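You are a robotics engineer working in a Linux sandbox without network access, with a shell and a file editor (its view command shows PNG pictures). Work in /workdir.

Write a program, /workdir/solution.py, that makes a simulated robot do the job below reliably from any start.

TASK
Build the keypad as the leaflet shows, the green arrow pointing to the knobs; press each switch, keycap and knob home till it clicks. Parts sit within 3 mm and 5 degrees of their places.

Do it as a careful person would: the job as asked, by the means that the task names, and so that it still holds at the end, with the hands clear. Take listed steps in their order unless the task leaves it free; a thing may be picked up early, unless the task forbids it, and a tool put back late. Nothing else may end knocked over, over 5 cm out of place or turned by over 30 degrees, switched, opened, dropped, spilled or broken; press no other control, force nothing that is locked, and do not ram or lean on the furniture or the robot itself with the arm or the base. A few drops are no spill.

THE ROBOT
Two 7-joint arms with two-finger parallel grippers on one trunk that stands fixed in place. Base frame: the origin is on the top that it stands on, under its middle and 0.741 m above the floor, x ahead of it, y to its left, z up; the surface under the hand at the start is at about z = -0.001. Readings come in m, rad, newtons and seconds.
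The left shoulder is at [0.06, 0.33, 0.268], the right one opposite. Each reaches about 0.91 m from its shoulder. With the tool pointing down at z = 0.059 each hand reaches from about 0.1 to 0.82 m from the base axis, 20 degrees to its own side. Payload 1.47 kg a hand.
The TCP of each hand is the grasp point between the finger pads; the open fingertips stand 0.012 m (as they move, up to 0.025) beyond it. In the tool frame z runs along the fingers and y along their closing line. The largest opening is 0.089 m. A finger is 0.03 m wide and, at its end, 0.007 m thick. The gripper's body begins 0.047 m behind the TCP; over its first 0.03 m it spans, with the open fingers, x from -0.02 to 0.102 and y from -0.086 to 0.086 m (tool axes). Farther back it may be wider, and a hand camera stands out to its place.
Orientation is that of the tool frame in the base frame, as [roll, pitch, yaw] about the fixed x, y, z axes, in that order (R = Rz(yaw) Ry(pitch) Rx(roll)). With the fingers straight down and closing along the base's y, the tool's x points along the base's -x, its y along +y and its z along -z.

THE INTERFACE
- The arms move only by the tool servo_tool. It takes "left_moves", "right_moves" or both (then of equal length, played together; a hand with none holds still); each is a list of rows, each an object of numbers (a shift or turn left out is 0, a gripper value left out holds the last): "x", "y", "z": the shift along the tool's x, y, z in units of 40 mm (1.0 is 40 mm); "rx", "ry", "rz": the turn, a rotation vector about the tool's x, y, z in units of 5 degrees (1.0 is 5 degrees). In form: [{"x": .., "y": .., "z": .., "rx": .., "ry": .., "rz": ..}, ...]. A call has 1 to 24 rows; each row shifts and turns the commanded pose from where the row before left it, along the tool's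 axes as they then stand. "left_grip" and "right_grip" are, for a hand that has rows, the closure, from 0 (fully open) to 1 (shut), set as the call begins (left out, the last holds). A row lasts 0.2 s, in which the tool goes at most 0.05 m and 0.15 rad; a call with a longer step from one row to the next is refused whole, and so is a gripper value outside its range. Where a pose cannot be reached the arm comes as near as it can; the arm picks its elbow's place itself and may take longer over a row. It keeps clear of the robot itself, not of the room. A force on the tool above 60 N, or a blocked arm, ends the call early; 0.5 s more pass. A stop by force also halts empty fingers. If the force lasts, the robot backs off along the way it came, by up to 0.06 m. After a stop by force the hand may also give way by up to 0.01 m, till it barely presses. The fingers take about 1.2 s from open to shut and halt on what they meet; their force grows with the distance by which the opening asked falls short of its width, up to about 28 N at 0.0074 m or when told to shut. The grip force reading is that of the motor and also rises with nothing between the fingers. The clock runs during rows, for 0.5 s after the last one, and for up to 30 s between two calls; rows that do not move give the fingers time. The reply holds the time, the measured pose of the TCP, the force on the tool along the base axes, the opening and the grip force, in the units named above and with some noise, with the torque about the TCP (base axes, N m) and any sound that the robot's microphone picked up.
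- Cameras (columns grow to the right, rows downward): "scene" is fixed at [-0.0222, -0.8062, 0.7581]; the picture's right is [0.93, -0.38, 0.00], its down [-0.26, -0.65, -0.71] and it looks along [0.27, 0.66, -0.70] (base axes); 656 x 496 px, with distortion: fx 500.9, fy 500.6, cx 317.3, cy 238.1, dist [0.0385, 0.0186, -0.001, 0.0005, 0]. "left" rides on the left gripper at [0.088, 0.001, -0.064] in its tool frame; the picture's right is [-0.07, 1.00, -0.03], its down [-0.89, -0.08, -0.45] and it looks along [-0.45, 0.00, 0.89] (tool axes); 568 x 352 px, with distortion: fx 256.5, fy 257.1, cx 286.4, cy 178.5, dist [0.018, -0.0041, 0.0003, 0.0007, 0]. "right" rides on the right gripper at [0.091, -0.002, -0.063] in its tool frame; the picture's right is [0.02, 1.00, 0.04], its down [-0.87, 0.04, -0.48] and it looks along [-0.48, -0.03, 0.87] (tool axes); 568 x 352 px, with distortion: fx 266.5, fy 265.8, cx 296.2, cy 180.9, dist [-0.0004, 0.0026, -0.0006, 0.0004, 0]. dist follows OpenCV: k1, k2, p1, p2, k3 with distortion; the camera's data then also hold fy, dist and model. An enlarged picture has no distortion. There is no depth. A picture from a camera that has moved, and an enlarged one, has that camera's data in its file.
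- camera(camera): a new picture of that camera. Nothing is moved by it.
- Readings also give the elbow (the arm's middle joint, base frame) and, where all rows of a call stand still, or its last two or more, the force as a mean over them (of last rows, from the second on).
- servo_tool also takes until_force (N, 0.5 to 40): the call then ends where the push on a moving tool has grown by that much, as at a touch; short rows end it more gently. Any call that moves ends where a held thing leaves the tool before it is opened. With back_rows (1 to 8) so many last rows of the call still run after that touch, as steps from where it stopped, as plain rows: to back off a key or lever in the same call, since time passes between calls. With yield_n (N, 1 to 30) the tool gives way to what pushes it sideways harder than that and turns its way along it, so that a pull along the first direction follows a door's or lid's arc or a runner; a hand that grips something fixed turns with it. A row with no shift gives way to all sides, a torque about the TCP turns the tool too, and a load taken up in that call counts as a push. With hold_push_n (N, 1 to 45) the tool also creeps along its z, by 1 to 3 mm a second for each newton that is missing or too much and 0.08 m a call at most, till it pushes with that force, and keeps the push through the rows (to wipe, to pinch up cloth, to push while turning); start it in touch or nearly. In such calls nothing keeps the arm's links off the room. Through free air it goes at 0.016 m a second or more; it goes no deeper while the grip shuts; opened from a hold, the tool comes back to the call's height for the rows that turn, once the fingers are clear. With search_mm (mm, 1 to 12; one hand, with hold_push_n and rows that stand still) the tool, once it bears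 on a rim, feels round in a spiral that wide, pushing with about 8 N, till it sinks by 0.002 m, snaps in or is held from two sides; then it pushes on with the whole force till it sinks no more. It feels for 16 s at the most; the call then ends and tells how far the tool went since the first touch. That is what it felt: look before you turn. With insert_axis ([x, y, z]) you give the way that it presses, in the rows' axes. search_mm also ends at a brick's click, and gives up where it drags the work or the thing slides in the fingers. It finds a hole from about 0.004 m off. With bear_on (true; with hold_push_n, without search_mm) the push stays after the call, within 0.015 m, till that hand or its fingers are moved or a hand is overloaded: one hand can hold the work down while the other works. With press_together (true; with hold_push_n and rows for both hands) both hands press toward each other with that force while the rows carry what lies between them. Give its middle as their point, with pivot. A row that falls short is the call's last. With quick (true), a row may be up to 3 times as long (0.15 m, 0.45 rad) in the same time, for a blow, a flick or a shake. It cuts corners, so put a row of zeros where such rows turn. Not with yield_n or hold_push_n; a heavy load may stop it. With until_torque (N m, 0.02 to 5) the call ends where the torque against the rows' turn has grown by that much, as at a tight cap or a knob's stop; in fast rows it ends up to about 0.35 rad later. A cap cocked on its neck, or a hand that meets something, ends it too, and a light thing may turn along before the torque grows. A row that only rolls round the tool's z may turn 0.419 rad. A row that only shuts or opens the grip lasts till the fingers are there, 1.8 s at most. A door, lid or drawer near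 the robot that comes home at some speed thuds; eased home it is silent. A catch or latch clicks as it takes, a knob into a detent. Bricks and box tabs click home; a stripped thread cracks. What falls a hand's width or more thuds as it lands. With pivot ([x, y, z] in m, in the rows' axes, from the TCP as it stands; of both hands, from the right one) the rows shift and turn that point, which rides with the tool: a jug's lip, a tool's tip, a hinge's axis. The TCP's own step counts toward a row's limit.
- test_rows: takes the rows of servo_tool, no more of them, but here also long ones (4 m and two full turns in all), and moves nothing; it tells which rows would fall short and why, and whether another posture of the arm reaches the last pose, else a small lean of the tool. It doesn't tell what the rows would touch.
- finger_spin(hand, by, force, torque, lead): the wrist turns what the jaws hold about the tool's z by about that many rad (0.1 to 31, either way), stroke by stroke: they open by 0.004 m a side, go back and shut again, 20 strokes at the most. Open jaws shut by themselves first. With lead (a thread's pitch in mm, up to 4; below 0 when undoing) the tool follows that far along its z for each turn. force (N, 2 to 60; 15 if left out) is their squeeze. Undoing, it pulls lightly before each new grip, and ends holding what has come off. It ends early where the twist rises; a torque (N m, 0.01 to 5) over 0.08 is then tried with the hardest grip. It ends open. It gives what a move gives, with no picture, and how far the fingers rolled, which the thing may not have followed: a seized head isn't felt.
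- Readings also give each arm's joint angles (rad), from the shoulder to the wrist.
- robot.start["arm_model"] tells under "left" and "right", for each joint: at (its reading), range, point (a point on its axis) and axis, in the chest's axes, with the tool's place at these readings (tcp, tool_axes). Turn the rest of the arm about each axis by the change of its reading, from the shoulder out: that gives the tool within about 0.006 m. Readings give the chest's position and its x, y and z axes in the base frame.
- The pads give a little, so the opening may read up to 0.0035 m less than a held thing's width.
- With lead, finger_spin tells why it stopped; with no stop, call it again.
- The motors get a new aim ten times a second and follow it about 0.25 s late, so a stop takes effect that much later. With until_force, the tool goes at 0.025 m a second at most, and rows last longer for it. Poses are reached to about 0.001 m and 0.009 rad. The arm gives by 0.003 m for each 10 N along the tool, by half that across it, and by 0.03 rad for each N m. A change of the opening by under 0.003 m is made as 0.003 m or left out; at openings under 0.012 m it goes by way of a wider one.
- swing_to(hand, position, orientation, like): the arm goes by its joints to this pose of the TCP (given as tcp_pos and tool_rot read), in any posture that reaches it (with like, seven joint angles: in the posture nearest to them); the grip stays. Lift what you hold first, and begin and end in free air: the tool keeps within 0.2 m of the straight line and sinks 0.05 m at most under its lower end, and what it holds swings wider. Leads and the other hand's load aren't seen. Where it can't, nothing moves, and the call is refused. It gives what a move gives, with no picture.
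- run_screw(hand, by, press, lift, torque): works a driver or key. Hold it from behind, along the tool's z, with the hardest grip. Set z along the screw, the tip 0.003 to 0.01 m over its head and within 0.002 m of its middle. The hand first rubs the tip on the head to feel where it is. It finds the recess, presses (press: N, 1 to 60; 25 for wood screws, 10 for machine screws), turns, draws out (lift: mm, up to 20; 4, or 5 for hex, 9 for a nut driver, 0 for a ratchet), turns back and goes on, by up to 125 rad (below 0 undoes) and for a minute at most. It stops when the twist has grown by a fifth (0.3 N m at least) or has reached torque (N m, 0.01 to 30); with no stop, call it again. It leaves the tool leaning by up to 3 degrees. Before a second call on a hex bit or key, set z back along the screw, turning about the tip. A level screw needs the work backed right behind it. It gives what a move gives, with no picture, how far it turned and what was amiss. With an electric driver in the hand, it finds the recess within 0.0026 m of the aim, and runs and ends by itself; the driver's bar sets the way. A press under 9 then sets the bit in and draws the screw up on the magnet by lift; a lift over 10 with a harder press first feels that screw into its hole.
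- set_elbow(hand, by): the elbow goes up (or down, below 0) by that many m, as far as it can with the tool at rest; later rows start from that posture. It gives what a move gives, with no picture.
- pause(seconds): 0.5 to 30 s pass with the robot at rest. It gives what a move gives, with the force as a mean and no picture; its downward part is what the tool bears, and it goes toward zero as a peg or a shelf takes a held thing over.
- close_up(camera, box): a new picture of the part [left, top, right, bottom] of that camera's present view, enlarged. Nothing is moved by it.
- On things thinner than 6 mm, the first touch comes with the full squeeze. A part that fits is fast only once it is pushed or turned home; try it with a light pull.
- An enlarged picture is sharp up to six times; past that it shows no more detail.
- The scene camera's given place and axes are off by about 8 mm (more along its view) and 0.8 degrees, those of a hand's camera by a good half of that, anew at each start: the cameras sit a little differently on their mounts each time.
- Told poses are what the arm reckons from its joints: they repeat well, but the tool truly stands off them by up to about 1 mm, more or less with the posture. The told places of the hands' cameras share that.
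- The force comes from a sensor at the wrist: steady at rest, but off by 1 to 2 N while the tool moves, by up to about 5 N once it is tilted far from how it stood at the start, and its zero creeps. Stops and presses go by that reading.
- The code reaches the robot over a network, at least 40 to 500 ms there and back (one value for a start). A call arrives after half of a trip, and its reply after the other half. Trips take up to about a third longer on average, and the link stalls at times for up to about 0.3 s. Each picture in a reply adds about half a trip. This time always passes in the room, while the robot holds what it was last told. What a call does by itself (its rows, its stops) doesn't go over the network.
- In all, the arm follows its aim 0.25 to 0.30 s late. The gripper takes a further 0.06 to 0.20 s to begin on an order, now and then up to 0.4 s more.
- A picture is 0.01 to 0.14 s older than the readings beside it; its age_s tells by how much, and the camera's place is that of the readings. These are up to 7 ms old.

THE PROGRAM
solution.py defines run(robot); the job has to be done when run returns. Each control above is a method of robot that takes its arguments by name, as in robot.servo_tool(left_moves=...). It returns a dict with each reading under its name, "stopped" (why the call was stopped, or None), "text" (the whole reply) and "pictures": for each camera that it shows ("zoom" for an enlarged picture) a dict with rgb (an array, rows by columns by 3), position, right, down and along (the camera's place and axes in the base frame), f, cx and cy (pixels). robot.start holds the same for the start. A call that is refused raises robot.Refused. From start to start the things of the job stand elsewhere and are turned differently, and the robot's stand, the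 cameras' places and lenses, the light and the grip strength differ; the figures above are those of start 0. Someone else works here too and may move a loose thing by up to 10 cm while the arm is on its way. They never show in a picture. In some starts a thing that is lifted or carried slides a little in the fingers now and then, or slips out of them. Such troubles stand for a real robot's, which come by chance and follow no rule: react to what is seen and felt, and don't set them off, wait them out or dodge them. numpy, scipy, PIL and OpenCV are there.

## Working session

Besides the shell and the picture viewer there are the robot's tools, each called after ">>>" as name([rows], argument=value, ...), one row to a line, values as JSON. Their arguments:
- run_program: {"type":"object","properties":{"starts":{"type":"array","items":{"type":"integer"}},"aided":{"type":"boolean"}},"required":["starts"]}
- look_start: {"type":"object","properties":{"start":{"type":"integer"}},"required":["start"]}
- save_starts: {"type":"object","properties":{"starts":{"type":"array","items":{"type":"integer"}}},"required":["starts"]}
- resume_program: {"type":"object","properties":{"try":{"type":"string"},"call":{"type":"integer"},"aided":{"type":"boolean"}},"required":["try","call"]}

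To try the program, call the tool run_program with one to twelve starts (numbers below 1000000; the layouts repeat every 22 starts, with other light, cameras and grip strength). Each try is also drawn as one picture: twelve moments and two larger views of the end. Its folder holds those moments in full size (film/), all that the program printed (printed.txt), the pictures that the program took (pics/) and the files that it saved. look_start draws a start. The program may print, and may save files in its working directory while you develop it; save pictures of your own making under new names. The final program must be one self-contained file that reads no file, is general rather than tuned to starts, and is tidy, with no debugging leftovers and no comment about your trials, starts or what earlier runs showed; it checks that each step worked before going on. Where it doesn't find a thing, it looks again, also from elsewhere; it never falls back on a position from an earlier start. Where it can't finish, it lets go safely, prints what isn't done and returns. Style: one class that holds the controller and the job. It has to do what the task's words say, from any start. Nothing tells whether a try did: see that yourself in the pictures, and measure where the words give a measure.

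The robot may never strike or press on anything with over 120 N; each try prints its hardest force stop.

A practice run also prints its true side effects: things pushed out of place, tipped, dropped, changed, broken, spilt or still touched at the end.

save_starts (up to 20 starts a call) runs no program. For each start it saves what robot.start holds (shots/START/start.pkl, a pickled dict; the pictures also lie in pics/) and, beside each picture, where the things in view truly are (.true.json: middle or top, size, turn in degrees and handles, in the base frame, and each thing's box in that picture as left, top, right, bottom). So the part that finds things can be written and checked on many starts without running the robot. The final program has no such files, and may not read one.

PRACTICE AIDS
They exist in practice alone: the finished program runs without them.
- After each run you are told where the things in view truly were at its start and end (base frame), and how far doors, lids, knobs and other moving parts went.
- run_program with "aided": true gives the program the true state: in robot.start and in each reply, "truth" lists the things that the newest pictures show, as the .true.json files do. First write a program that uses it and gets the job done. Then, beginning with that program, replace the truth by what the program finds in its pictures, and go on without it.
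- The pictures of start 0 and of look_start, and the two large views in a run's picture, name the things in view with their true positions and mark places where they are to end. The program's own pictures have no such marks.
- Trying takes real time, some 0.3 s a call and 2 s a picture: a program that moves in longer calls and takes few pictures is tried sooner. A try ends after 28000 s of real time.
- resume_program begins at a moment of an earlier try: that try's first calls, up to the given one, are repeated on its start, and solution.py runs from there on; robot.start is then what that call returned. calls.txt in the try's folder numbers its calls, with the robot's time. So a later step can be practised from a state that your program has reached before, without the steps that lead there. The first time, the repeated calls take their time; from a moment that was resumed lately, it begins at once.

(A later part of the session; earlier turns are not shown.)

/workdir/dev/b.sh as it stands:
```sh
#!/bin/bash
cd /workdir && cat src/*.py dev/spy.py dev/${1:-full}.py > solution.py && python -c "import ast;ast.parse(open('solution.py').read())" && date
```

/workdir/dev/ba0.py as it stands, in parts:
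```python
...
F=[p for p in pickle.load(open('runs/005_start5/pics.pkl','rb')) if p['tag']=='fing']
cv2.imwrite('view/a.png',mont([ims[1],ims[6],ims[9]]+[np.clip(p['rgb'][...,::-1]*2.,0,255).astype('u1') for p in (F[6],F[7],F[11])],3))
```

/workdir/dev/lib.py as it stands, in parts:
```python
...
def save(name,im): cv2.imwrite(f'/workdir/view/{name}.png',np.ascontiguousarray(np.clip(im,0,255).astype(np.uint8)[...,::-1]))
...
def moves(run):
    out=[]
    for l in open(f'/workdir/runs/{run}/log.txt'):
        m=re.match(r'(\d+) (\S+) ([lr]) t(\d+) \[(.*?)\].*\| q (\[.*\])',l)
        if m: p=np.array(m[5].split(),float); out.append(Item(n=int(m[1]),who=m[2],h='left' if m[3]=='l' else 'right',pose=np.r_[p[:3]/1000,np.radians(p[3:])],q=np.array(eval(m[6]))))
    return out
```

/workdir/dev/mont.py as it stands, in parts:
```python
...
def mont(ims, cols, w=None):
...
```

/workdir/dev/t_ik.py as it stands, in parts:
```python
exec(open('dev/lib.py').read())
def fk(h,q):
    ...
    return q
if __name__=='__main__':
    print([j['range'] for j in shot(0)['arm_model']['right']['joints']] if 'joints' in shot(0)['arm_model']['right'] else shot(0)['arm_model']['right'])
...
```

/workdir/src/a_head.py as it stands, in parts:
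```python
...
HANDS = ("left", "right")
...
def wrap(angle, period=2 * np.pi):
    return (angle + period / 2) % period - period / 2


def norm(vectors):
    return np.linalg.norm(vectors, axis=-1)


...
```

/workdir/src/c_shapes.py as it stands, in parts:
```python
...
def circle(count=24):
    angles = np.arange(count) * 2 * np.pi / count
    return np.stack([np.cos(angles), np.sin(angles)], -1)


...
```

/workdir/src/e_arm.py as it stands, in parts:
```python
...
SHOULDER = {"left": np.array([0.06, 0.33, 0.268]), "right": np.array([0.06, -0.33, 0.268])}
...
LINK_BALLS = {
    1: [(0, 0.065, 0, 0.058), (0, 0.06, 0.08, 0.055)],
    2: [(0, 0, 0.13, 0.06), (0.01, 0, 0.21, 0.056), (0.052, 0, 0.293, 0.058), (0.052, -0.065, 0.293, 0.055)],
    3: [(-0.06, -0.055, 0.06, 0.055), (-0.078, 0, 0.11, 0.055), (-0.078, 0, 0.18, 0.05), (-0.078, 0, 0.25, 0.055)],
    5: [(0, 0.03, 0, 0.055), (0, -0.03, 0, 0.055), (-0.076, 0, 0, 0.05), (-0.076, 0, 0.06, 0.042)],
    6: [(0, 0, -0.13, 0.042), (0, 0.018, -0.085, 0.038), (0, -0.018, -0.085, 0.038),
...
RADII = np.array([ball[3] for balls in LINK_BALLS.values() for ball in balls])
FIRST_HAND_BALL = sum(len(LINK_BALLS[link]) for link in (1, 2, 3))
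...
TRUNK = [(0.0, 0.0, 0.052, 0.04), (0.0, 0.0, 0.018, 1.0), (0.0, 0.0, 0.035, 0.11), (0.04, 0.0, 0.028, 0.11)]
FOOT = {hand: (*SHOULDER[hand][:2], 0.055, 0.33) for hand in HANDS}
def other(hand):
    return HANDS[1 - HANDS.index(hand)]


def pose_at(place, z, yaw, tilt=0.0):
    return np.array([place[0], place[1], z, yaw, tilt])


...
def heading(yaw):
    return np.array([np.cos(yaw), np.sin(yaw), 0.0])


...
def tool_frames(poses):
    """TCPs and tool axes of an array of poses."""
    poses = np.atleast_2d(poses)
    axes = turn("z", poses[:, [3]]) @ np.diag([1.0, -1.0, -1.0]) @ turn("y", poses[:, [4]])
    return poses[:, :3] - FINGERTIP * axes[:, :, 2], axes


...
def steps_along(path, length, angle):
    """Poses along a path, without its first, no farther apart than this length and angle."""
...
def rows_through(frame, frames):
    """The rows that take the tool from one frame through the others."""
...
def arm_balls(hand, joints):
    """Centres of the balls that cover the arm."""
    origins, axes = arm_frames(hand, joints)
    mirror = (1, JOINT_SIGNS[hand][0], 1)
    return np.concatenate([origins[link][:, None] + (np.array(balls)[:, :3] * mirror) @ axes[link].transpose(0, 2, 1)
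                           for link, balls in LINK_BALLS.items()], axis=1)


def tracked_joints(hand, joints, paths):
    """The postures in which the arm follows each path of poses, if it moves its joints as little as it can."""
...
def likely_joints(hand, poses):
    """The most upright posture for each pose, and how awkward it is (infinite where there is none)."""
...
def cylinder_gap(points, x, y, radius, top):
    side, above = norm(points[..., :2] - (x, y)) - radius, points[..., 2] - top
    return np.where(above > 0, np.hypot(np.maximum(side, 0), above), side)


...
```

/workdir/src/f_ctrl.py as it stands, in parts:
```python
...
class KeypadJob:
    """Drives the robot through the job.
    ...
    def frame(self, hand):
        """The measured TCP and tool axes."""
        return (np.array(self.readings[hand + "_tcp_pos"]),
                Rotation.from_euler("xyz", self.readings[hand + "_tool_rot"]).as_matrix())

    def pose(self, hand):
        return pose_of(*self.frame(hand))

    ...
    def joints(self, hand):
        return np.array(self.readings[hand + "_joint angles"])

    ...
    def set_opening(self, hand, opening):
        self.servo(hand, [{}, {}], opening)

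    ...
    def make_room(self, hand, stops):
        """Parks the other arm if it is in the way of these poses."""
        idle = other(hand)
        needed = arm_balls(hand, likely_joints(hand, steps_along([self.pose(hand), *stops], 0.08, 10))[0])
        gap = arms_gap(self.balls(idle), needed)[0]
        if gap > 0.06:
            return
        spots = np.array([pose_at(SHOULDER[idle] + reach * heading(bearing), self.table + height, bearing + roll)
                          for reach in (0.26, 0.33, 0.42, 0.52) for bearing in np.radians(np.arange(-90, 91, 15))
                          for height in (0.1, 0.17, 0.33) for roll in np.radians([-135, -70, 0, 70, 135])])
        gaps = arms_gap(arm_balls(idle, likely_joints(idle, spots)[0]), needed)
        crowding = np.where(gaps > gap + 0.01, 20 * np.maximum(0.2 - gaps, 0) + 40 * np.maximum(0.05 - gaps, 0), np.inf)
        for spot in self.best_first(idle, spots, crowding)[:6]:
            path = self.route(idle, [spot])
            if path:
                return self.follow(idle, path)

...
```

```bash
cd /workdir && cat > dev/t_coll.py <<'E'
exec(open('dev/lib.py').read())
D=[]
for f in sorted(glob.glob('runs/021*/coll.pkl')):
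    g=open(f,'rb')
    while True:
        try: d=pickle.load(g)
        except EOFError: break
        d['why']='body' if "robot's body" in d['text'] else 'arm' if 'other arm' in d['text'] else 'lim' if d['kind']=='stop' else ''
        D.append(d)
names=[f'{l}.{k}' for l,b in LINK_BALLS.items() for k in range(len(b))]
def report(h,q,qo):
    a=arm_balls(h,q)[0]; b=arm_balls(other(h),qo)[0]; o={}
    G=norm(a[:,None]-b)-RADII-RADII[:,None]; i,k=np.unravel_index(G.argmin(),G.shape); o['arm']=(G.min(),names[i]+'-'+names[k])
    for n,cs,lo in (('trunk',TRUNK,0),('ofoot',[FOOT[other(h)]],0),('foot',[FOOT[h]],FIRST_HAND_BALL)):
        G=np.array([cylinder_gap(a,*c)-RADII for c in cs]); G[:,:lo]=9; k,i=np.unravel_index(G.argmin(),G.shape); o[n]=(G.min(),names[i]+'z%.2f'%a[i,2])
    G=(norm(a[:,None]-a)-RADII-RADII[:,None])[FIRST_HAND_BALL:,:4]; i,k=np.unravel_index(G.argmin(),G.shape); o['self']=(G.min(),names[i+FIRST_HAND_BALL]+'-'+names[k])
    return o
def fmt(o,keys=None): return ' '.join('%s %.0f %s;'%(k,v[0]*1000,v[1]) for k,v in sorted(o.items(),key=lambda kv:kv[1][0]) if v[0]<.045 and (not keys or k in keys))
if __name__=='__main__':
    print(Counter(d['why'] for d in D))
    for w in ('arm','body'):
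        print(w)
        L=[fmt(report(d['h'],d['q'][d['h']],d['q'][other(d['h'])]),['arm'] if w=='arm' else ['trunk','ofoot','foot','self'])+(' q4 %.2f'%d['q'][d['h']][3] if d['q'][d['h']][3]>2.9 else '') for d in D if d['why']==w]
        print(' | '.join(sorted(L,key=lambda l:l.split()[0:3:2])))
    M=moves('021_start8'); q={}
    for m in M:
        q[m.h]=m.q
        if m.n in (156,158,161,163,422): print(m.n,fmt(report(m.h,m.q,q[other(m.h)])))
E
python dev/t_coll.py; sed -n 126,133p runs/021_start8/log.txt | cut -c1-200
```

```text
Counter({'': 792, 'body': 429, 'arm': 152, 'lim': 2})
arm
 |  |  |  |  |  |  |  |  |  |  |  |  |  |  |  |  |  |  |  |  |  |  |  |  |  | arm 15 2.2-5.3; | arm 35 3.1-5.1; | arm 7 3.1-6.3; | arm -0 3.1-6.6; | arm 7 3.2-3.3; | arm 6 3.2-3.3; | arm 25 3.2-3.3; | arm -3 3.2-5.1; | arm 10 3.3-5.1; | arm -16 3.3-6.6; | arm 20 5.0-1.0; | arm 5 5.0-1.0; | arm 31 5.0-1.0; | arm 37 5.0-1.1; | arm 3 5.0-1.1; | arm 29 5.0-1.1; | arm 33 5.0-2.0; | arm -15 5.0-3.1; | arm 2 5.0-3.2; | arm -27 5.0-5.2; | arm 3 5.0-6.3; | arm -19 5.0-6.8; | arm -27 5.0-6.8; | arm 11 5.1-5.2; | arm 4 5.1-5.2; | arm 24 5.1-6.7; | arm 16 5.1-6.8; | arm -1 5.2-2.0; | arm 6 5.2-2.1; | arm 20 5.2-2.1; | arm -9 5.2-3.0; | arm -1 5.2-6.4; | arm -4 5.2-6.8; | arm 22 5.2-6.8; | arm 32 6.0-1.0; | arm 9 6.0-1.0; | arm 22 6.0-1.0; | arm 16 6.0-1.0; | arm 20 6.0-1.0; | arm 8 6.0-1.0; | arm 18 6.0-1.0; | arm 9 6.0-1.0; | arm 8 6.0-1.0; | arm 28 6.0-1.0; | arm 35 6.0-1.0; | arm 33 6.0-1.0; | arm 14 6.0-1.0; | arm 22 6.0-1.0; | arm 11 6.0-1.0; | arm 14 6.0-1.0; | arm 28 6.0-1.0; | arm 24 6.0-1.0; | arm 28 6.0-1.0; | arm 10 6.0-1.0; | arm 26 6.0-1.0; | arm 25 6.0-1.0; | arm 20 6.0-1.0; | arm 22 6.0-1.0; | arm 35 6.0-1.0; | arm 31 6.0-1.0; | arm 38 6.0-1.0; | arm 35 6.0-1.0; | arm 25 6.0-1.0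; | arm 15 6.0-1.0; | arm 19 6.0-1.0; | arm 21 6.0-1.0; | arm 5 6.0-6.4; q4 2.92 | arm 10 6.5-1.0; | arm 2 6.6-1.0; | arm 15 6.6-1.0; | arm 8 6.6-1.0; | arm 5 6.6-1.0; | arm 7 6.6-1.0; | arm 6 6.6-1.0; | arm 4 6.6-1.0; | arm -1 6.6-1.0; | arm -0 6.6-1.0; | arm 3 6.6-1.0; | arm 14 6.6-1.0; | arm 7 6.6-1.0; | arm 15 6.6-1.0; | arm 13 6.6-1.0; | arm 10 6.6-1.0; | arm 13 6.6-1.0; | arm 12 6.6-1.0; | arm 16 6.6-1.0; | arm 9 6.6-1.0; | arm 7 6.6-1.0; | arm 5 6.6-1.0; | arm 7 6.6-1.0; | arm 13 6.6-1.0; | arm 8 6.6-1.0; | arm 30 6.6-1.0; | arm 8 6.6-1.0; | arm 9 6.6-1.0; | arm -3 6.6-1.0; | arm 15 6.6-1.0; | arm 23 6.6-1.0; | arm 19 6.6-1.0; | arm 10 6.6-1.0; | arm 10 6.6-1.0; | arm 13 6.6-1.0; | arm 32 6.6-1.0; | arm 10 6.6-1.0; | arm 3 6.6-1.0; | arm 13 6.6-1.0; | arm 31 6.6-1.0; | arm 1 6.6-1.0; | arm 15 6.6-1.0; | arm 19 6.6-1.0; | arm 24 6.6-1.0; | arm 10 6.6-1.0; | arm -1 6.6-1.0; | arm 13 6.6-1.0; | arm 3 6.6-1.0; | arm 44 6.6-1.0; | arm 28 6.6-1.0; | arm 28 6.6-1.0; | arm 36 6.6-1.0; | arm 11 6.6-1.0; | arm 6 6.6-1.0; | arm 33 6.6-1.0; | arm 8 6.6-1.0; | arm 27 6.6-1.0; | arm -1 6.6-1.0; | arm 7 6.6-2.2;
body
foot 22 5.0z0.34; self 45 5.0-1.0; q4 3.09 | foot 6 5.0z0.35; self 22 6.6-1.0; q4 3.14 | foot 20 5.0z0.35; q4 3.10 | foot 8 5.0z0.35; self 22 6.6-1.0; q4 3.13 | foot 18 5.0z0.35; q4 3.08 | foot -4 5.0z0.35; self 31 5.0-1.0; q4 3.15 | foot 8 5.0z0.35; q4 3.10 | foot 14 5.0z0.35; q4 3.08 | foot 10 5.0z0.36; self 36 5.0-1.0; q4 3.13 | foot 11 5.0z0.36; self 33 5.0-1.0; q4 3.13 | foot 11 5.0z0.36; self 43 5.0-1.0; q4 3.13 | foot 13 5.0z0.36; q4 3.09 | foot 19 5.0z0.36; q4 3.09 | foot 13 5.0z0.36; q4 3.10 | foot 21 5.1z0.33; q4 3.11 | foot 13 5.1z0.34; self 41 5.0-1.0; q4 3.11 | foot 2 5.1z0.35; trunk 26 2.2z0.45; q4 3.11 | foot 20 5.1z0.35; q4 3.06 | foot 2 5.1z0.35; q4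 3.11 | foot 25 5.1z0.35; q4 3.04 | foot 25 5.1z0.35; q4 3.05 | foot 4 5.1z0.35; q4 3.10 | foot 6 5.1z0.35; self 33 5.0-1.0; q4 3.12 | foot 32 5.1z0.35; self 39 5.0-1.0; q4 3.07 | foot 6 5.1z0.35; self 10 5.0-1.0; q4 3.14 | foot 5 5.1z0.36; self 15 5.0-1.0; q4 3.13 | foot 12 5.1z0.36; self 29 5.0-1.0; q4 3.09 | foot 14 5.1z0.36; self 34 5.0-1.0; q4 3.12 | foot 23 5.1z0.36; q4 3.06 | foot 21 5.1z0.36; self 23 5.0-1.0; q4 3.09 | foot 31 6.3z0.14; q4 3.05 | foot 22 6.4z0.14; self 39 5.0-1.0; q4 3.09 | foot 5 6.6z0.19; q4 3.05 | foot 6 6.6z0.19; self 39 5.0-1.0; q4 3.06 | foot 7 6.6z0.19; self 33 5.0-1.0; q4 3.09 | foot 7 6.6z0.19; self 44 6.6-1.0; q4 3.07 | foot 8 6.6z0.19; self 20 5.0-1.0; q4 3.11 | foot 8 6.6z0.19; self 36 5.0-1.0; q4 3.10 | foot 7 6.6z0.20; self 20 5.0-1.0; q4 3.09 | foot 6 6.6z0.20; self 15 5.0-1.0; q4 3.12 | foot 17 6.6z0.20; q4 3.04 | foot 4 6.6z0.20; self 21 6.6-1.0; q4 3.10 | foot 6 6.6z0.20; self 43 6.6-1.0; q4 3.06 | foot 3 6.6z0.20; self 37 6.6-1.0; q4 3.00 | foot 3 6.6z0.20; self 13 6.6-1.0; q4 3.06 | foot 6 6.6z0.20; self 29 5.0-1.0; q4 3.05 | foot 5 6.6z0.20; self 44 5.0-1.0; q4 3.08 | foot 5 6.6z0.20; self 31 6.6-1.0; q4 3.08 | foot 6 6.6z0.20; self 17 5.0-1.0; q4 3.12 | foot 6 6.6z0.20; self 19 6.6-1.0; q4 3.11 | foot -1 6.6z0.20; q4 2.97 | foot -2 6.6z0.21; self 9 6.6-1.0; q4 2.93 | foot 13 6.6z0.21; | foot -1 6.6z0.21; q4 2.95 | foot 21 6.6z0.21; self 28 5.0-1.0; q4 3.00 | foot 19 6.6z0.21; | foot 31 6.6z0.21; | foot 1 6.6z0.21; | foot 6 6.6z0.21; self 30 6.6-1.0; q4 3.00 | foot 8 6.6z0.21; q4 2.94 | foot 24 6.6z0.21; | foot 20 6.6z0.21; self 31 5.0-1.0; q4 2.99 | foot 24 6.6z0.21; self 27 5.0-1.0; q4 3.06 | foot 5 6.6z0.21; q4 2.92 | foot 11 6.6z0.21; | foot 17 6.6z0.21; self 34 5.0-1.0; q4 3.03 | foot 17 6.6z0.21; q4 2.94 | foot 28 6.6z0.21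; self 33 6.6-1.0; | foot 32 6.6z0.21; q4 2.96 | foot -0 6.6z0.21; self 9 6.6-1.0; | foot 5 6.6z0.21; self 38 5.0-1.0; q4 2.97 | foot 28 6.8z0.08; | foot 32 6.8z0.08; | foot 16 6.8z0.08; q4 2.95 | foot 32 6.8z0.08; | foot 28 6.8z0.09; q4 3.04 | foot 30 6.8z0.09; | foot 26 6.8z0.09; q4 2.99 | foot 31 6.8z0.09; q4 3.05 | foot 28 6.8z0.09; q4 2.95 | foot 27 6.8z0.09; q4 2.98 | foot 23 6.8z0.09; q4 3.00 | foot 25 6.8z0.09; self 36 5.0-1.0; q4 3.05 | foot 22 6.8z0.09; q4 3.00 | foot 29 6.8z0.09; q4 3.05 | foot 25 6.8z0.09; q4 3.01 | foot 25 6.8z0.09; q4 3.04 | foot 23 6.8z0.09; q4 3.04 | foot 21 6.8z0.09; self 35 5.0-1.0; q4 3.04 | foot 33 6.8z0.09; q4 2.98 | foot 29 6.8z0.09; q4 2.93 | foot 25 6.8z0.09; self 35 5.0-1.0; q4 3.04 | foot 23 6.8z0.09; q4 3.00 | foot 28 6.8z0.09; q4 2.91 | foot 32 6.8z0.09; q4 3.00 | foot 26 6.8z0.09; q4 3.00 | foot 20 6.8z0.09; q4 3.01 | foot 25 6.8z0.09; self 30 5.0-1.0; q4 3.05 | foot 27 6.8z0.09; q4 3.02 | foot 10 6.8z0.09; self 26 5.1-1.0; q4 3.09 | foot 24 6.8z0.09; q4 3.00 | foot 28 6.8z0.09; q4 3.02 | foot 19 6.8z0.09; q4 3.05 | foot 29 6.8z0.09; q4 3.02 | foot 18 6.8z0.09; q4 2.98 | foot 19 6.8z0.09; q4 3.07 | foot 24 6.8z0.09; q4 3.06 | foot 22 6.8z0.09; q4 3.07 | foot 29 6.8z0.09; self 29 5.0-1.0; q4 3.01 | foot 27 6.8z0.09; q4 2.94 | foot 32 6.8z0.09; | foot 33 6.8z0.09; self 39 5.0-1.0; q4 3.05 | foot 27 6.8z0.09; q4 2.97 | foot 24 6.8z0.09; q4 3.07 | ofoot 29 6.3z0.14; | ofoot 32 6.3z0.14; | ofoot 29 6.3z0.15; | ofoot 25 6.3z0.15; | ofoot 18 6.4z0.15; | ofoot 22 6.4z0.15; | ofoot 31 6.4z0.15; | ofoot 19 6.4z0.15; | ofoot 10 6.6z0.20; | ofoot 11 6.6z0.20; | ofoot 17 6.6z0.20; | ofoot 17 6.6z0.20; | ofoot 21 6.6z0.20; | ofoot 8 6.6z0.20; | ofoot 13 6.6z0.21; | ofoot 16 6.6z0.21; trunk 29 3.1z0.48; | ofoot 15 6.6z0.21; | ofoot 32 6.6z0.21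; | ofoot 19 6.6z0.21; | ofoot 18 6.6z0.21; | ofoot 27 6.6z0.21; | ofoot 26 6.6z0.21; | ofoot 26 6.6z0.21; | ofoot 15 6.6z0.21; | ofoot 24 6.6z0.21; | ofoot 18 6.6z0.21; | ofoot 19 6.6z0.21; | ofoot 22 6.6z0.21; | ofoot 26 6.6z0.21; | ofoot 17 6.6z0.21; | ofoot 7 6.6z0.21; | ofoot 25 6.6z0.21; | ofoot 18 6.6z0.21; trunk 27 3.1z0.47; | ofoot 27 6.6z0.21; | ofoot 28 6.6z0.21; | ofoot 6 6.6z0.21; | ofoot 21 6.6z0.21; | ofoot 29 6.6z0.21; | ofoot 28 6.6z0.21; | ofoot 27 6.6z0.21; | ofoot 28 6.6z0.21; | ofoot 13 6.6z0.21; | ofoot 31 6.6z0.21; | ofoot 19 6.6z0.21; | ofoot 35 6.8z0.08; | ofoot 32 6.8z0.08; | ofoot 34 6.8z0.08; | ofoot 26 6.8z0.08; | ofoot 22 6.8z0.08; | ofoot 26 6.8z0.08; | ofoot 26 6.8z0.08; | ofoot 29 6.8z0.08; | ofoot 22 6.8z0.08; | ofoot 26 6.8z0.08; | ofoot 31 6.8z0.08; | ofoot 31 6.8z0.08; | ofoot 24 6.8z0.08; | ofoot 29 6.8z0.08; | ofoot 30 6.8z0.08; | ofoot 24 6.8z0.08; | ofoot 33 6.8z0.08; | ofoot 28 6.8z0.08; | ofoot 24 6.8z0.08; | ofoot 28 6.8z0.08; | ofoot 23 6.8z0.08; | ofoot 25 6.8z0.08; | ofoot 26 6.8z0.08; | ofoot 22 6.8z0.08; | ofoot 30 6.8z0.08; | ofoot 24 6.8z0.08; | ofoot 30 6.8z0.08; | ofoot 25 6.8z0.08; | ofoot 28 6.8z0.08; | ofoot 21 6.8z0.08; | ofoot 22 6.8z0.08; | ofoot 32 6.8z0.08; | ofoot 23 6.8z0.08; | ofoot 30 6.8z0.08; | ofoot 32 6.8z0.08; | ofoot 20 6.8z0.08; | ofoot 24 6.8z0.08; | ofoot 23 6.8z0.08; | ofoot 25 6.8z0.08; | ofoot 28 6.8z0.08; | ofoot 17 6.8z0.08; | ofoot 21 6.8z0.08; | ofoot 20 6.8z0.08; | ofoot 32 6.8z0.08; | ofoot 21 6.8z0.09; | ofoot 23 6.8z0.09; | ofoot 18 6.8z0.09; trunk 31 3.1z0.49; | ofoot 32 6.8z0.09; | ofoot 21 6.8z0.09; | ofoot 26 6.8z0.09; | ofoot 21 6.8z0.09; | ofoot 23 6.8z0.09; | ofoot 31 6.8z0.09; | ofoot 29 6.8z0.09; | ofoot 26 6.8z0.09; | ofoot 33 6.8z0.09; | ofoot 31 6.8z0.09; | ofoot 23 6.8z0.09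; | ofoot 27 6.8z0.09; | ofoot 29 6.8z0.09; | ofoot 25 6.8z0.09; | ofoot 27 6.8z0.09; | ofoot 34 6.8z0.09; | ofoot 27 6.8z0.09; | ofoot 29 6.8z0.09; trunk 31 3.1z0.47; | ofoot 31 6.8z0.09; | ofoot 25 6.8z0.09; | ofoot 20 6.8z0.09; | ofoot 25 6.8z0.09; | ofoot 17 6.8z0.09; trunk 38 3.3z0.36; | ofoot 32 6.8z0.09; | ofoot 23 6.8z0.09; | ofoot 22 6.8z0.09; | ofoot 23 6.8z0.09; | ofoot 23 6.8z0.09; | self 15 5.0-1.0; foot 17 5.1z0.35; q4 3.11 | self -2 6.6-1.0; foot 6 6.6z0.21; | self 27 6.6-1.0; foot 30 6.8z0.08; | self 2 6.6-1.0; foot 11 6.6z0.21; | self 11 6.6-1.0; foot 27 6.6z0.21; | trunk 21 3.1z0.46; ofoot 26 6.8z0.09; | trunk 3 3.1z0.46; ofoot 21 6.6z0.21; | trunk 1 3.1z0.47; ofoot 33 6.8z0.09; | trunk 16 3.1z0.47; ofoot 22 6.4z0.14; | trunk -43 3.1z0.47; ofoot 23 6.1z0.18; | trunk -16 3.1z0.48; ofoot 28 6.3z0.15; | trunk -6 3.1z0.48; ofoot 20 6.8z0.09; | trunk -14 3.1z0.48; ofoot 23 6.8z0.09; | trunk 22 3.1z0.48; ofoot 22 6.8z0.09; | trunk -6 3.1z0.49; ofoot 17 6.8z0.09; | trunk -20 3.1z0.49; ofoot 20 6.8z0.09; | trunk -26 5.0z0.33; | trunk -47 5.0z0.34; | trunk -42 5.0z0.34; | trunk -38 5.0z0.35; | trunk -33 5.0z0.35; | trunk -25 5.0z0.35; | trunk -49 5.0z0.35; | trunk -46 5.0z0.35; | trunk -45 5.0z0.35; | trunk -51 5.0z0.35; | trunk -60 5.0z0.35; | trunk -52 5.0z0.35; | trunk -55 5.0z0.35; | trunk -64 5.0z0.35; | trunk -57 5.0z0.35; | trunk -43 5.0z0.35; | trunk -50 5.0z0.35; | trunk -73 5.0z0.35; | trunk -43 5.0z0.35; | trunk -50 5.0z0.35; | trunk -34 5.0z0.35; | trunk -46 5.0z0.36; | trunk -18 5.0z0.36; | trunk -37 5.0z0.36; | trunk 21 5.2z0.26; foot 26 6.6z0.21; self 44 5.0-1.0; q4 2.92 | trunk 23 5.2z0.26; foot 27 6.8z0.09; self 40 5.0-1.0; q4 2.91 | trunk 2 5.2z0.32; | trunk 2 5.2z0.32; | trunk -24 5.2z0.33; | trunk -4 5.2z0.33; | trunk -63 5.2z0.33; | trunk -49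 5.2z0.33; | trunk -10 5.2z0.33; | trunk -48 5.2z0.34; | trunk -21 5.2z0.34; | trunk -32 5.2z0.34; | trunk -23 5.2z0.34; | trunk -38 5.2z0.34; | trunk -34 5.2z0.34; | trunk -29 5.2z0.34; | trunk -33 5.2z0.34; | trunk -30 5.2z0.34; | trunk -23 5.2z0.34; | trunk -9 5.2z0.34; | trunk -22 5.2z0.34; | trunk -16 5.2z0.35; | trunk -13 5.2z0.35; | trunk -25 5.2z0.35; | trunk 3 6.1z0.16; | trunk 0 6.2z0.18; | trunk 5 6.3z0.13; | trunk 14 6.3z0.14; | trunk 9 6.3z0.15; | trunk 2 6.4z0.13; | trunk 1 6.4z0.13; | trunk 12 6.4z0.14; | trunk 9 6.4z0.14; | trunk 3 6.4z0.15; | trunk 8 6.6z0.14; q4 2.90 | trunk -9 6.6z0.14; | trunk -18 6.6z0.15; | trunk -15 6.6z0.15; | trunk -14 6.6z0.15; | trunk -6 6.6z0.16; | trunk -18 6.6z0.16; | trunk -10 6.6z0.16; | trunk -21 6.6z0.18; | trunk -11 6.6z0.18; | trunk -20 6.6z0.18; | trunk -27 6.6z0.19; | trunk -23 6.6z0.20; | trunk -26 6.6z0.20; | trunk -5 6.7z0.09; | trunk -25 6.7z0.10; | trunk -10 6.7z0.10; | trunk -21 6.7z0.10; | trunk -5 6.7z0.10; | trunk -25 6.7z0.10; self 33 5.1-1.0; | trunk -27 6.7z0.11; | trunk -27 6.7z0.11; | trunk -18 6.7z0.11; | trunk -26 6.7z0.11; | trunk -22 6.7z0.11; | trunk -16 6.7z0.11; | trunk -26 6.7z0.11; | trunk -24 6.7z0.11; | trunk -32 6.7z0.11; | trunk -24 6.7z0.11; | trunk -11 6.7z0.11; | trunk -29 6.7z0.11; q4 2.96 | trunk -11 6.7z0.11; | trunk -29 6.7z0.11; | trunk -20 6.7z0.11; | trunk -16 6.7z0.11; | trunk -12 6.7z0.11; | trunk -26 6.7z0.11; | trunk -8 6.7z0.11; | trunk -21 6.7z0.11; | trunk -26 6.7z0.11; | trunk -6 6.7z0.11; | trunk -22 6.7z0.11; | trunk -18 6.7z0.11; | trunk -4 6.7z0.11; | trunk -22 6.7z0.11; | trunk -12 6.7z0.11; | trunk -24 6.7z0.11; | trunk -25 6.7z0.11; | trunk -26 6.7z0.11; | trunk -23 6.7z0.11; | trunk -7 6.7z0.11; | trunk -21 6.7z0.11; | trunk -32 6.8z0.08; self 16 5.1-1.0; q4 2.96 |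 trunk -26 6.8z0.08; | trunk -26 6.8z0.08; | trunk 1 6.8z0.08; | trunk -38 6.8z0.08; | trunk -28 6.8z0.08; | trunk -25 6.8z0.08; | trunk -36 6.8z0.08; | trunk -17 6.8z0.08; | trunk 2 6.8z0.08; | trunk -25 6.8z0.08; | trunk -33 6.8z0.08; | trunk -24 6.8z0.08; | trunk -33 6.8z0.08; | trunk -25 6.8z0.08; q4 2.93 | trunk -25 6.8z0.08; foot 31 5.1z0.27; q4 3.04 | trunk -30 6.8z0.09; | trunk 1 6.8z0.09; | trunk -5 6.8z0.09; | trunk -34 6.8z0.09; | trunk -22 6.8z0.09; self 18 5.1-1.0; foot 29 5.1z0.30; q4 3.04 | trunk -34 6.8z0.09; | trunk -35 6.8z0.09; | trunk -38 6.8z0.09; | trunk -34 6.8z0.09; | trunk -22 6.8z0.09; | trunk -27 6.8z0.09; | trunk -24 6.8z0.09; | trunk -36 6.8z0.09; | trunk -32 6.8z0.09; | trunk -29 6.8z0.09; | trunk 2 6.8z0.09; | trunk -26 6.8z0.09; | trunk -25 6.8z0.09; foot 36 5.1z0.30; self 45 5.1-1.0; q4 3.02 | trunk -32 6.8z0.09; | trunk -32 6.8z0.09; | trunk -11 6.8z0.09; | trunk -12 6.8z0.09; | trunk -34 6.8z0.09; | trunk -31 6.8z0.09; | trunk -29 6.8z0.09; | trunk -31 6.8z0.09; | trunk -23 6.8z0.09; | trunk -28 6.8z0.09; | trunk -33 6.8z0.09; | trunk -28 6.8z0.09; | trunk -28 6.8z0.09; | trunk -30 6.8z0.09; q4 2.95 | trunk -26 6.8z0.09; | trunk -34 6.8z0.09; | trunk -27 6.8z0.09; | trunk -33 6.8z0.09; | trunk -28 6.8z0.09; | trunk -26 6.8z0.09; | trunk -19 6.8z0.09; | trunk -26 6.8z0.09; self 20 5.1-1.0; q4 2.95 | trunk -28 6.8z0.09; | trunk -25 6.8z0.09; | trunk -37 6.8z0.09; | trunk -32 6.8z0.09; | trunk -38 6.8z0.09; | trunk -30 6.8z0.09; self 39 5.1-1.0; q4 2.97 | trunk -29 6.8z0.09; foot 29 5.1z0.29; q4 3.05 | trunk -33 6.8z0.09; | trunk -29 6.8z0.09; | trunk -33 6.8z0.09; | trunk -27 6.8z0.09; | trunk -29 6.8z0.09; | trunk -15 6.8z0.10;
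156 trunk -6 5.0z0.33; arm 20 6.6-6.2;
158 arm -39 6.7-6.4;
161 arm -15 6.1-6.6;
163 arm 11 6.6-6.4;
422 trunk -24 6.6z0.20;
  # travel FAILED right 434.0 -526.2 378.8 10.2 0.0
145 <module>/run l t254 [125.2 -141.4 75.2 122.8 -14.8] F 0.3 0.2 -0.1 g24.5 | q [1.855, 0.096, -0.393, 2.429, -0.213, 0.401, -2.485]
146 <module>/run l t256 [107.1 -194.0 75.5 122.8 -14.8] F 0.0 0.6 0.3 g24.5 left hand out of reach, approached as far as the arm can: row 8 (row 8: the arm would meet the other arm; short by 0.007 m a
147 <module>/run l t258 [125.6 -141.5 75.4 122.9 -14.8] F 0.2 0.0 0.0 g24.5 | q [1.873, 0.096, -0.414, 2.433, -0.19, 0.393, -2.505]
149 <module>/run l t263 [108.4 -71.8 75.0 -91.9 -11.3] F 0.3 -0.1 0.0 g24.5 | q [2.089, 0.166, -0.635, 2.25, 0.084, 0.956, -0.208]
150 <module>/run l t267 [75.6 -131.0 74.3 41.1 -12.8] F 0.4 0.2 0.0 g24.5 | q [2.213, 0.133, -0.735, 2.368, 0.492, 0.595, 1.805]
151 <module>/run l t270 [71.8 -181.9 74.7 41.0 -12.8] F 0.0 0.1 0.4 g24.5 left hand out of reach, approached as far as the arm can: row 7 (row 7: the arm would meet the other arm; short by 0.004 m and
152 <module>/run l t271 [75.3 -130.8 74.7 41.0 -12.9] F -0.1 -0.2 0.3 g24.5 | q [2.248, 0.134, -0.77, 2.37, 0.499, 0.599, 1.799]
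```

```bash
cd /workdir && cat > /tmp/v.py <<'E'
__name__='x'; exec(open('dev/t_coll.py').read())
import matplotlib; matplotlib.use('Agg'); import matplotlib.pyplot as plt
fig,A=plt.subplots(2,3,figsize=(15,9)); A=A.ravel()
R=[];T=[];C=[]
for d in D:
    if d['why']!='body': continue
    h=d['h']; o=report(h,d['q'][h],d['q'][other(h)]); k=min(['trunk','ofoot','foot'],key=lambda k:o[k][0]); p=d['pose']
    if k!='trunk':
        b=SHOULDER[h if k=='foot' else other(h)]; v=(b-p[:3])[:2]
        (R if o[k][1].startswith('6.8') else C if o[k][1].startswith('6.') else []).append((np.degrees(wrap(np.arctan2(v[1],v[0])-p[3])),norm(v)*1000,np.degrees(p[4]),np.degrees(np.arctan2(-v[1],-v[0]))))
    elif norm(p[:2])<.16:
        v=-p[:2]; T.append((np.degrees(wrap(np.arctan2(v[1],v[0])-p[3])),norm(v)*1000,np.degrees(p[4]),np.degrees(np.arctan2(-v[1],-v[0]))))
for i,X in enumerate(map(np.array,(R,C,T))):
    s=A[i].scatter(X[:,0],X[:,1],c=X[:,2],cmap='jet'); plt.colorbar(s); A[i].grid(); A[i+3].scatter(X[:,3],X[:,1],c=X[:,2],cmap='jet'); A[i+3].grid()
plt.tight_layout(); plt.savefig('view/a.png',dpi=80)
E
python /tmp/v.py 2>&1 | tail -2
```

```text
    ^^^^^^^^^^^^^^^^^
ModuleNotFoundError: No module named 'matplotlib'
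```

View /workdir/view/a.png

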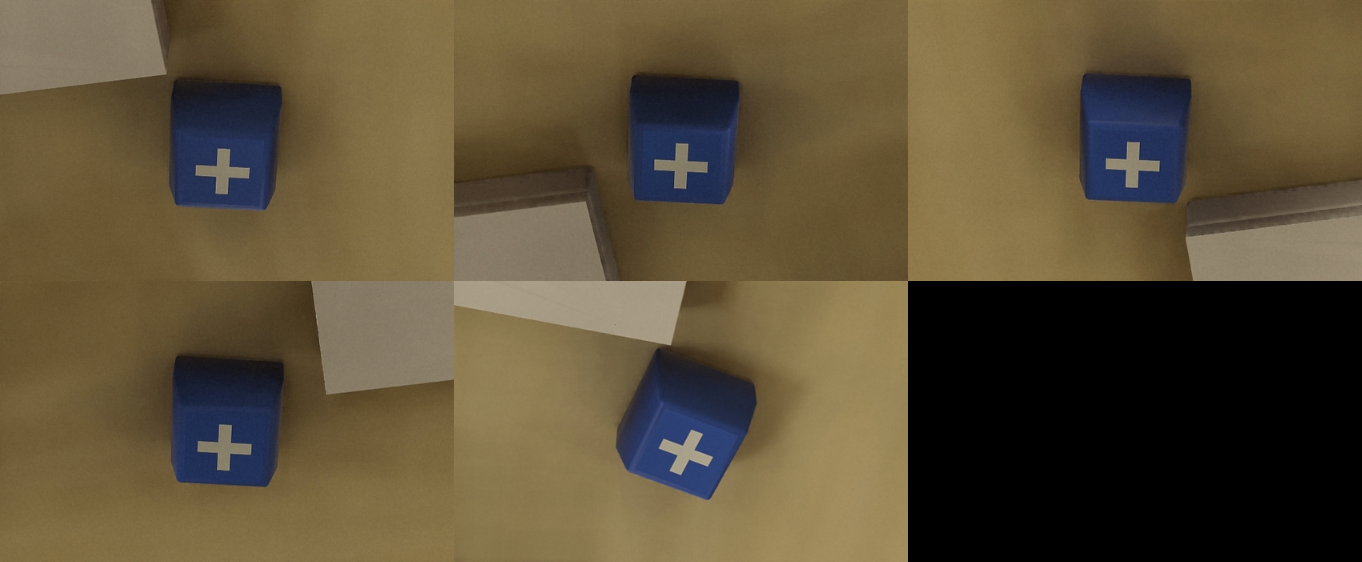

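```bash
cd /workdir && cat >> dev/lib.py <<'E'
def scatter(x,y,c,xr,yr,title='',cr=(-35,65)):
    im=np.full((330,440,3),255,'u1'); P=lambda a,b:(int(35+(a-xr[0])/(xr[1]-xr[0])*395),int(310-(b-yr[0])/(yr[1]-yr[0])*295))
    for a in np.linspace(*xr,9): cv2.line(im,P(a,yr[0]),P(a,yr[1]),(220,)*3); cv2.putText(im,'%g'%a,(P(a,0)[0]-12,324),0,.35,0)
    for b in np.linspace(*yr,9): cv2.line(im,P(xr[0],b),P(xr[1],b),(220,)*3); cv2.putText(im,'%g'%b,(2,P(0,b)[1]+4),0,.35,0)
    col=cv2.applyColorMap(np.uint8(np.clip((np.array(c)-cr[0])/(cr[1]-cr[0]),0,1)*255)[:,None],cv2.COLORMAP_JET)[:,0,::-1]
    for a,b,k in zip(x,y,col): cv2.circle(im,P(a,b),3,k.tolist(),-1)
    cv2.putText(im,title,(40,11),0,.4,0); return im
E
sed -i '/matplotlib/d; /^fig/d; /^for i,X in/,$d' /tmp/v.py && cat >> /tmp/v.py <<'E'
R,C,T=map(np.array,(R,C,T))
save('a',mont([scatter(X[:,k],X[:,1],X[:,2],(-180,180),yr,n) for k in (0,3) for X,yr,n in ((R,(80,120),'finger'),(C,(80,160),'hand'),(T,(0,160),'trunk'))],3))
E
python /tmp/v.py
```

```text
(no output)
```

View /workdir/view/a.png

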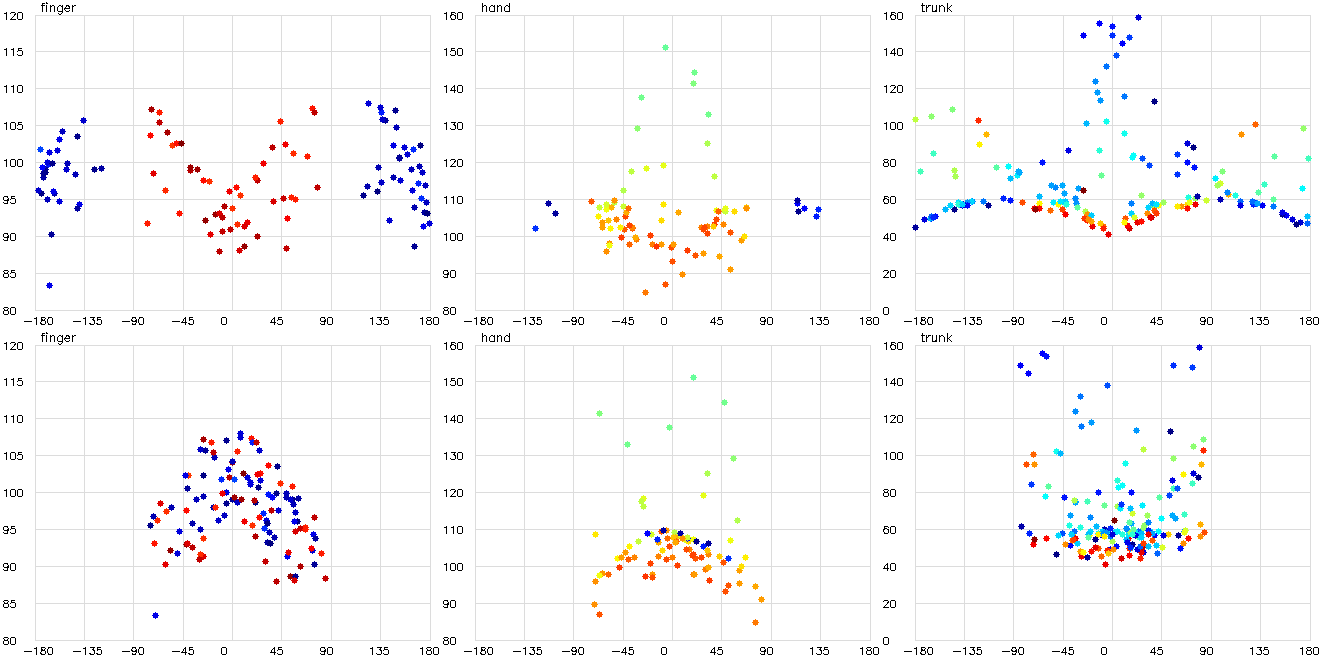

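```bash
cd /workdir && cat > dev/coll2.py <<'E'
# exploration with test_rows only: the arms do not move
def run(robot):
    j=KeypadJob(robot); out=open('coll.pkl','wb')
    rng=np.random.default_rng(int(abs(j.pose('left')[0])*1e7)); t0=time.time()
    for opening,T in ((.024,500),(0.0,750),(.06,850)):
        for h in HANDS: j.set_opening(h,opening)
        while time.time()-t0<T:
            h=HANDS[rng.integers(2)]; mode=rng.choice(['own','own','other','other','other','pole'])
            base=SHOULDER[h] if mode=='own' else SHOULDER[other(h)] if mode=='other' else np.zeros(3)
            b=rng.uniform(-1.7,1.7); yaw=rng.uniform(-np.pi,np.pi); tilt=np.radians(rng.uniform(-40,65))
            if mode!='pole' and -np.sin(tilt)*np.cos(yaw-b)<(.3 if mode=='own' else .05): continue
            P=pose_at(base+.17*heading(b),rng.choice([0,0,.01,.02,.04,.06]),yaw,tilt); q,aw=likely_joints(h,P)
            if not np.isfinite(aw[0]) or abs(q[0,6])>2.8: continue
            s=j.pose(h); best=None
            for k in (-1,0,1):
                p=P.copy(); p[3]=s[3]+wrap(p[3]-s[3])+2*np.pi*k; via=(s+p)/2; via[0]=max(via[0],.36); via[2]=.1
                if abs(p[3]-s[3])>6.3: continue
                Q=tracked_joints(h,j.joints(h),steps_along([s,via,p],.06,.25)[None])[0,-1]; e=norm(Q-q[0])
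                if best is None or e<best[0]: best=e,[s,via,p],Q
            path=best[1]; A=steps_along(path,.2,.9); n=24-len(A)
            S=np.linspace(path[2],path[2]-np.r_[.13*heading(b),0,0],n+1)[1:]
            try: o=robot.test_rows(**{h+'_moves':rows_through(j.frame(h),list(zip(*tool_frames(np.vstack([A,S])))))})
            except robot.Refused: continue
            pickle.dump(dict(h=h,mode=mode,n0=len(A),S=S,P=path[2],Q=best[2],text=o['text'],qo=j.joints(other(h)),opening=opening),out); out.flush()
E
dev/b.sh coll2
```

```text
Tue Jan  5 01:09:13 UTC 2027
```

>>> run_program(starts=[1,8,18], aided=true)

```text
start 1: the program ran to its end; ended at 392 s after 1182 calls; force stops 0; side effects: none; picture: runs/022_start1/film.png
truly, at the start (base frame, m): keypad case middle [0.219, 0.15, 0.009], turned -104.0 degrees; key switch middle [0.335, 0.132, -0.001], turned -3.0 degrees; purple keycap middle [0.37, -0.002, -0.002], turned -34.0 degrees; key switch middle [0.433, 0.214, -0.001], turned 137.0 degrees; green keycap middle [0.205, 0.022, -0.002], turned -2.0 degrees; key switch middle [0.499, 0.332, -0.001], turned -55.0 degrees; black keycap middle [0.396, -0.194, -0.002], turned -4.0 degrees; key switch middle [0.253, 0.337, -0.001], turned -89.0 degrees; yellow keycap middle [0.295, -0.002, -0.002], turned 130.0 degrees; key switch middle [0.307, 0.235, -0.001], turned 10.0 degrees; white keycap middle [0.529, -0.193, -0.002], turned 174.0 degrees; key switch middle [0.39, 0.219, -0.001], turned -112.0 degrees; red keycap middle [0.375, -0.123, -0.002], turned 175.0 degrees; key switch middle [0.36, 0.052, -0.001], turned -78.0 degrees; blue keycap middle [0.174, -0.185, -0.002], turned 142.0 degrees; brass knob middle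 [0.27, -0.107, -0.001], turned -160.0 degrees
truly, at the end (base frame, m): keypad case middle [0.219, 0.15, 0.009], turned -104.0 degrees; key switch middle [0.335, 0.132, -0.001], turned -3.0 degrees; purple keycap middle [0.37, -0.002, -0.002], turned -34.0 degrees; key switch middle [0.433, 0.214, -0.001], turned 137.0 degrees; green keycap middle [0.205, 0.022, -0.002], turned -2.0 degrees; key switch middle [0.499, 0.332, -0.001], turned -55.0 degrees; black keycap middle [0.396, -0.194, -0.002], turned -4.0 degrees; key switch middle [0.253, 0.337, -0.001], turned -89.0 degrees; yellow keycap middle [0.295, -0.002, -0.002], turned 130.0 degrees; key switch middle [0.307, 0.235, -0.001], turned 10.0 degrees; white keycap middle [0.529, -0.193, -0.002], turned 174.0 degrees; key switch middle [0.39, 0.219, -0.001], turned -112.0 degrees; red keycap middle [0.375, -0.123, -0.002], turned 175.0 degrees; key switch middle [0.36, 0.052, -0.001], turned -78.0 degrees; blue keycap middle [0.174, -0.185, -0.002], turned 142.0 degrees; brass knob middle [0.27, -0.107, -0.001], turned -160.0 degrees

start 8: the program ran to its end; ended at 287 s after 1303 calls; force stops 0; side effects: none; picture: runs/022_start8/film.png
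truly, at the start (base frame, m): keypad case middle [0.321, -0.002, 0.014], turned 72.0 degrees; key switch middle [0.455, 0.31, 0.005], turned -76.0 degrees; purple keycap middle [0.198, -0.088, 0.004], turned 7.0 degrees; key switch middle [0.216, 0.132, 0.005], turned -35.0 degrees; green keycap middle [0.269, 0.221, 0.004], turned 65.0 degrees; key switch middle [0.182, 0.264, 0.005], turned -76.0 degrees; red keycap middle [0.364, -0.299, 0.004], turned -133.0 degrees; key switch middle [0.381, -0.137, 0.005], turned -54.0 degrees; yellow keycap middle [0.43, 0.028, 0.004], turned -61.0 degrees; key switch middle [0.391, 0.456, 0.005], turned 4.0 degrees; black keycap middle [0.306, -0.199, 0.004], turned -45.0 degrees; key switch middle [0.315, 0.144, 0.005], turned -109.0 degrees; blue keycap middle [0.465, -0.231, 0.004], turned -58.0 degrees; key switch middle [0.258, 0.161, 0.005], turned -125.0 degrees; white keycap middle [0.382, 0.129, 0.004], turned 17.0 degrees; brass knob middle [0.224, -0.191, 0.005], turned 56.0 degrees
truly, at the end (base frame, m): keypad case middle [0.321, -0.002, 0.014], turned 72.0 degrees; key switch middle [0.455, 0.31, 0.005], turned -76.0 degrees; purple keycap middle [0.198, -0.088, 0.004], turned 7.0 degrees; key switch middle [0.216, 0.132, 0.005], turned -35.0 degrees; green keycap middle [0.269, 0.221, 0.004], turned 65.0 degrees; key switch middle [0.182, 0.264, 0.005], turned -76.0 degrees; red keycap middle [0.364, -0.299, 0.004], turned -133.0 degrees; key switch middle [0.381, -0.137, 0.005], turned -54.0 degrees; yellow keycap middle [0.43, 0.028, 0.004], turned -61.0 degrees; key switch middle [0.391, 0.456, 0.005], turned 4.0 degrees; black keycap middle [0.306, -0.199, 0.004], turned -45.0 degrees; key switch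 middle [0.315, 0.144, 0.005], turned -109.0 degrees; blue keycap middle [0.465, -0.231, 0.004], turned -58.0 degrees; key switch middle [0.258, 0.161, 0.005], turned -125.0 degrees; white keycap middle [0.382, 0.129, 0.004], turned 17.0 degrees; brass knob middle [0.224, -0.191, 0.005], turned 56.0 degrees

start 18: the program ran to its end; ended at 309 s after 1271 calls; force stops 0; side effects: none; picture: runs/022_start18/film.png
truly, at the start (base frame, m): keypad case middle [0.158, 0.055, 0.01], turned -28.0 degrees; key switch middle [0.183, 0.309, 0.0], turned 112.0 degrees; purple keycap middle [0.242, -0.269, -0.002], turned -68.0 degrees; key switch middle [0.122, 0.206, 0.0], turned -92.0 degrees; green keycap middle [0.357, -0.299, -0.002], turned -120.0 degrees; key switch middle [0.389, 0.152, 0.0], turned -124.0 degrees; blue keycap middle [0.447, -0.135, -0.002], turned -116.0 degrees; key switch middle [0.381, 0.286, 0.0], turned -94.0 degrees; yellow keycap middle [0.361, -0.181, -0.002], turned 160.0 degrees; red keycap middle [0.422, -0.279, -0.002], turned 4.0 degrees; white keycap middle [0.408, -0.042, -0.002], turned 105.0 degrees; key switch middle [0.281, 0.158, 0.0], turned -64.0 degrees; black keycap middle [0.285, -0.112, -0.002], turned -128.0 degrees; brass knob middle [0.373, 0.077, 0.0], turned -7.0 degrees; brass knob middle [0.369, -0.056, 0.0], turned 29.0 degrees; leaflet middle [0.574, 0.147, 0.123], turned -101.0 degrees
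truly, at the end (base frame, m): keypad case middle [0.158, 0.055, 0.01], turned -28.0 degrees; key switch middle [0.183, 0.309, 0.0], turned 112.0 degrees; purple keycap middle [0.242, -0.269, -0.002], turned -68.0 degrees; key switch middle [0.122, 0.206, 0.0], turned -92.0 degrees; green keycap middle [0.357, -0.299, -0.002], turned -120.0 degrees; key switch middle [0.389, 0.152, 0.0], turned -124.0 degrees; blue keycap middle [0.447, -0.135, -0.002], turned -116.0 degrees; key switch middle [0.381, 0.286, 0.0], turned -94.0 degrees; yellow keycap middle [0.361, -0.181, -0.002], turned 160.0 degrees; red keycap middle [0.422, -0.279, -0.002], turned 4.0 degrees; white keycap middle [0.408, -0.042, -0.002], turned 105.0 degrees; key switch middle [0.281, 0.158, 0.0], turned -64.0 degrees; black keycap middle [0.285, -0.112, -0.002], turned -128.0 degrees; brass knob middle [0.373, 0.077, 0.0], turned -7.0 degrees; brass knob middle [0.369, -0.056, 0.0], turned 29.0 degrees; leaflet middle [0.574, 0.147, 0.123], turned -101.0 degrees
```

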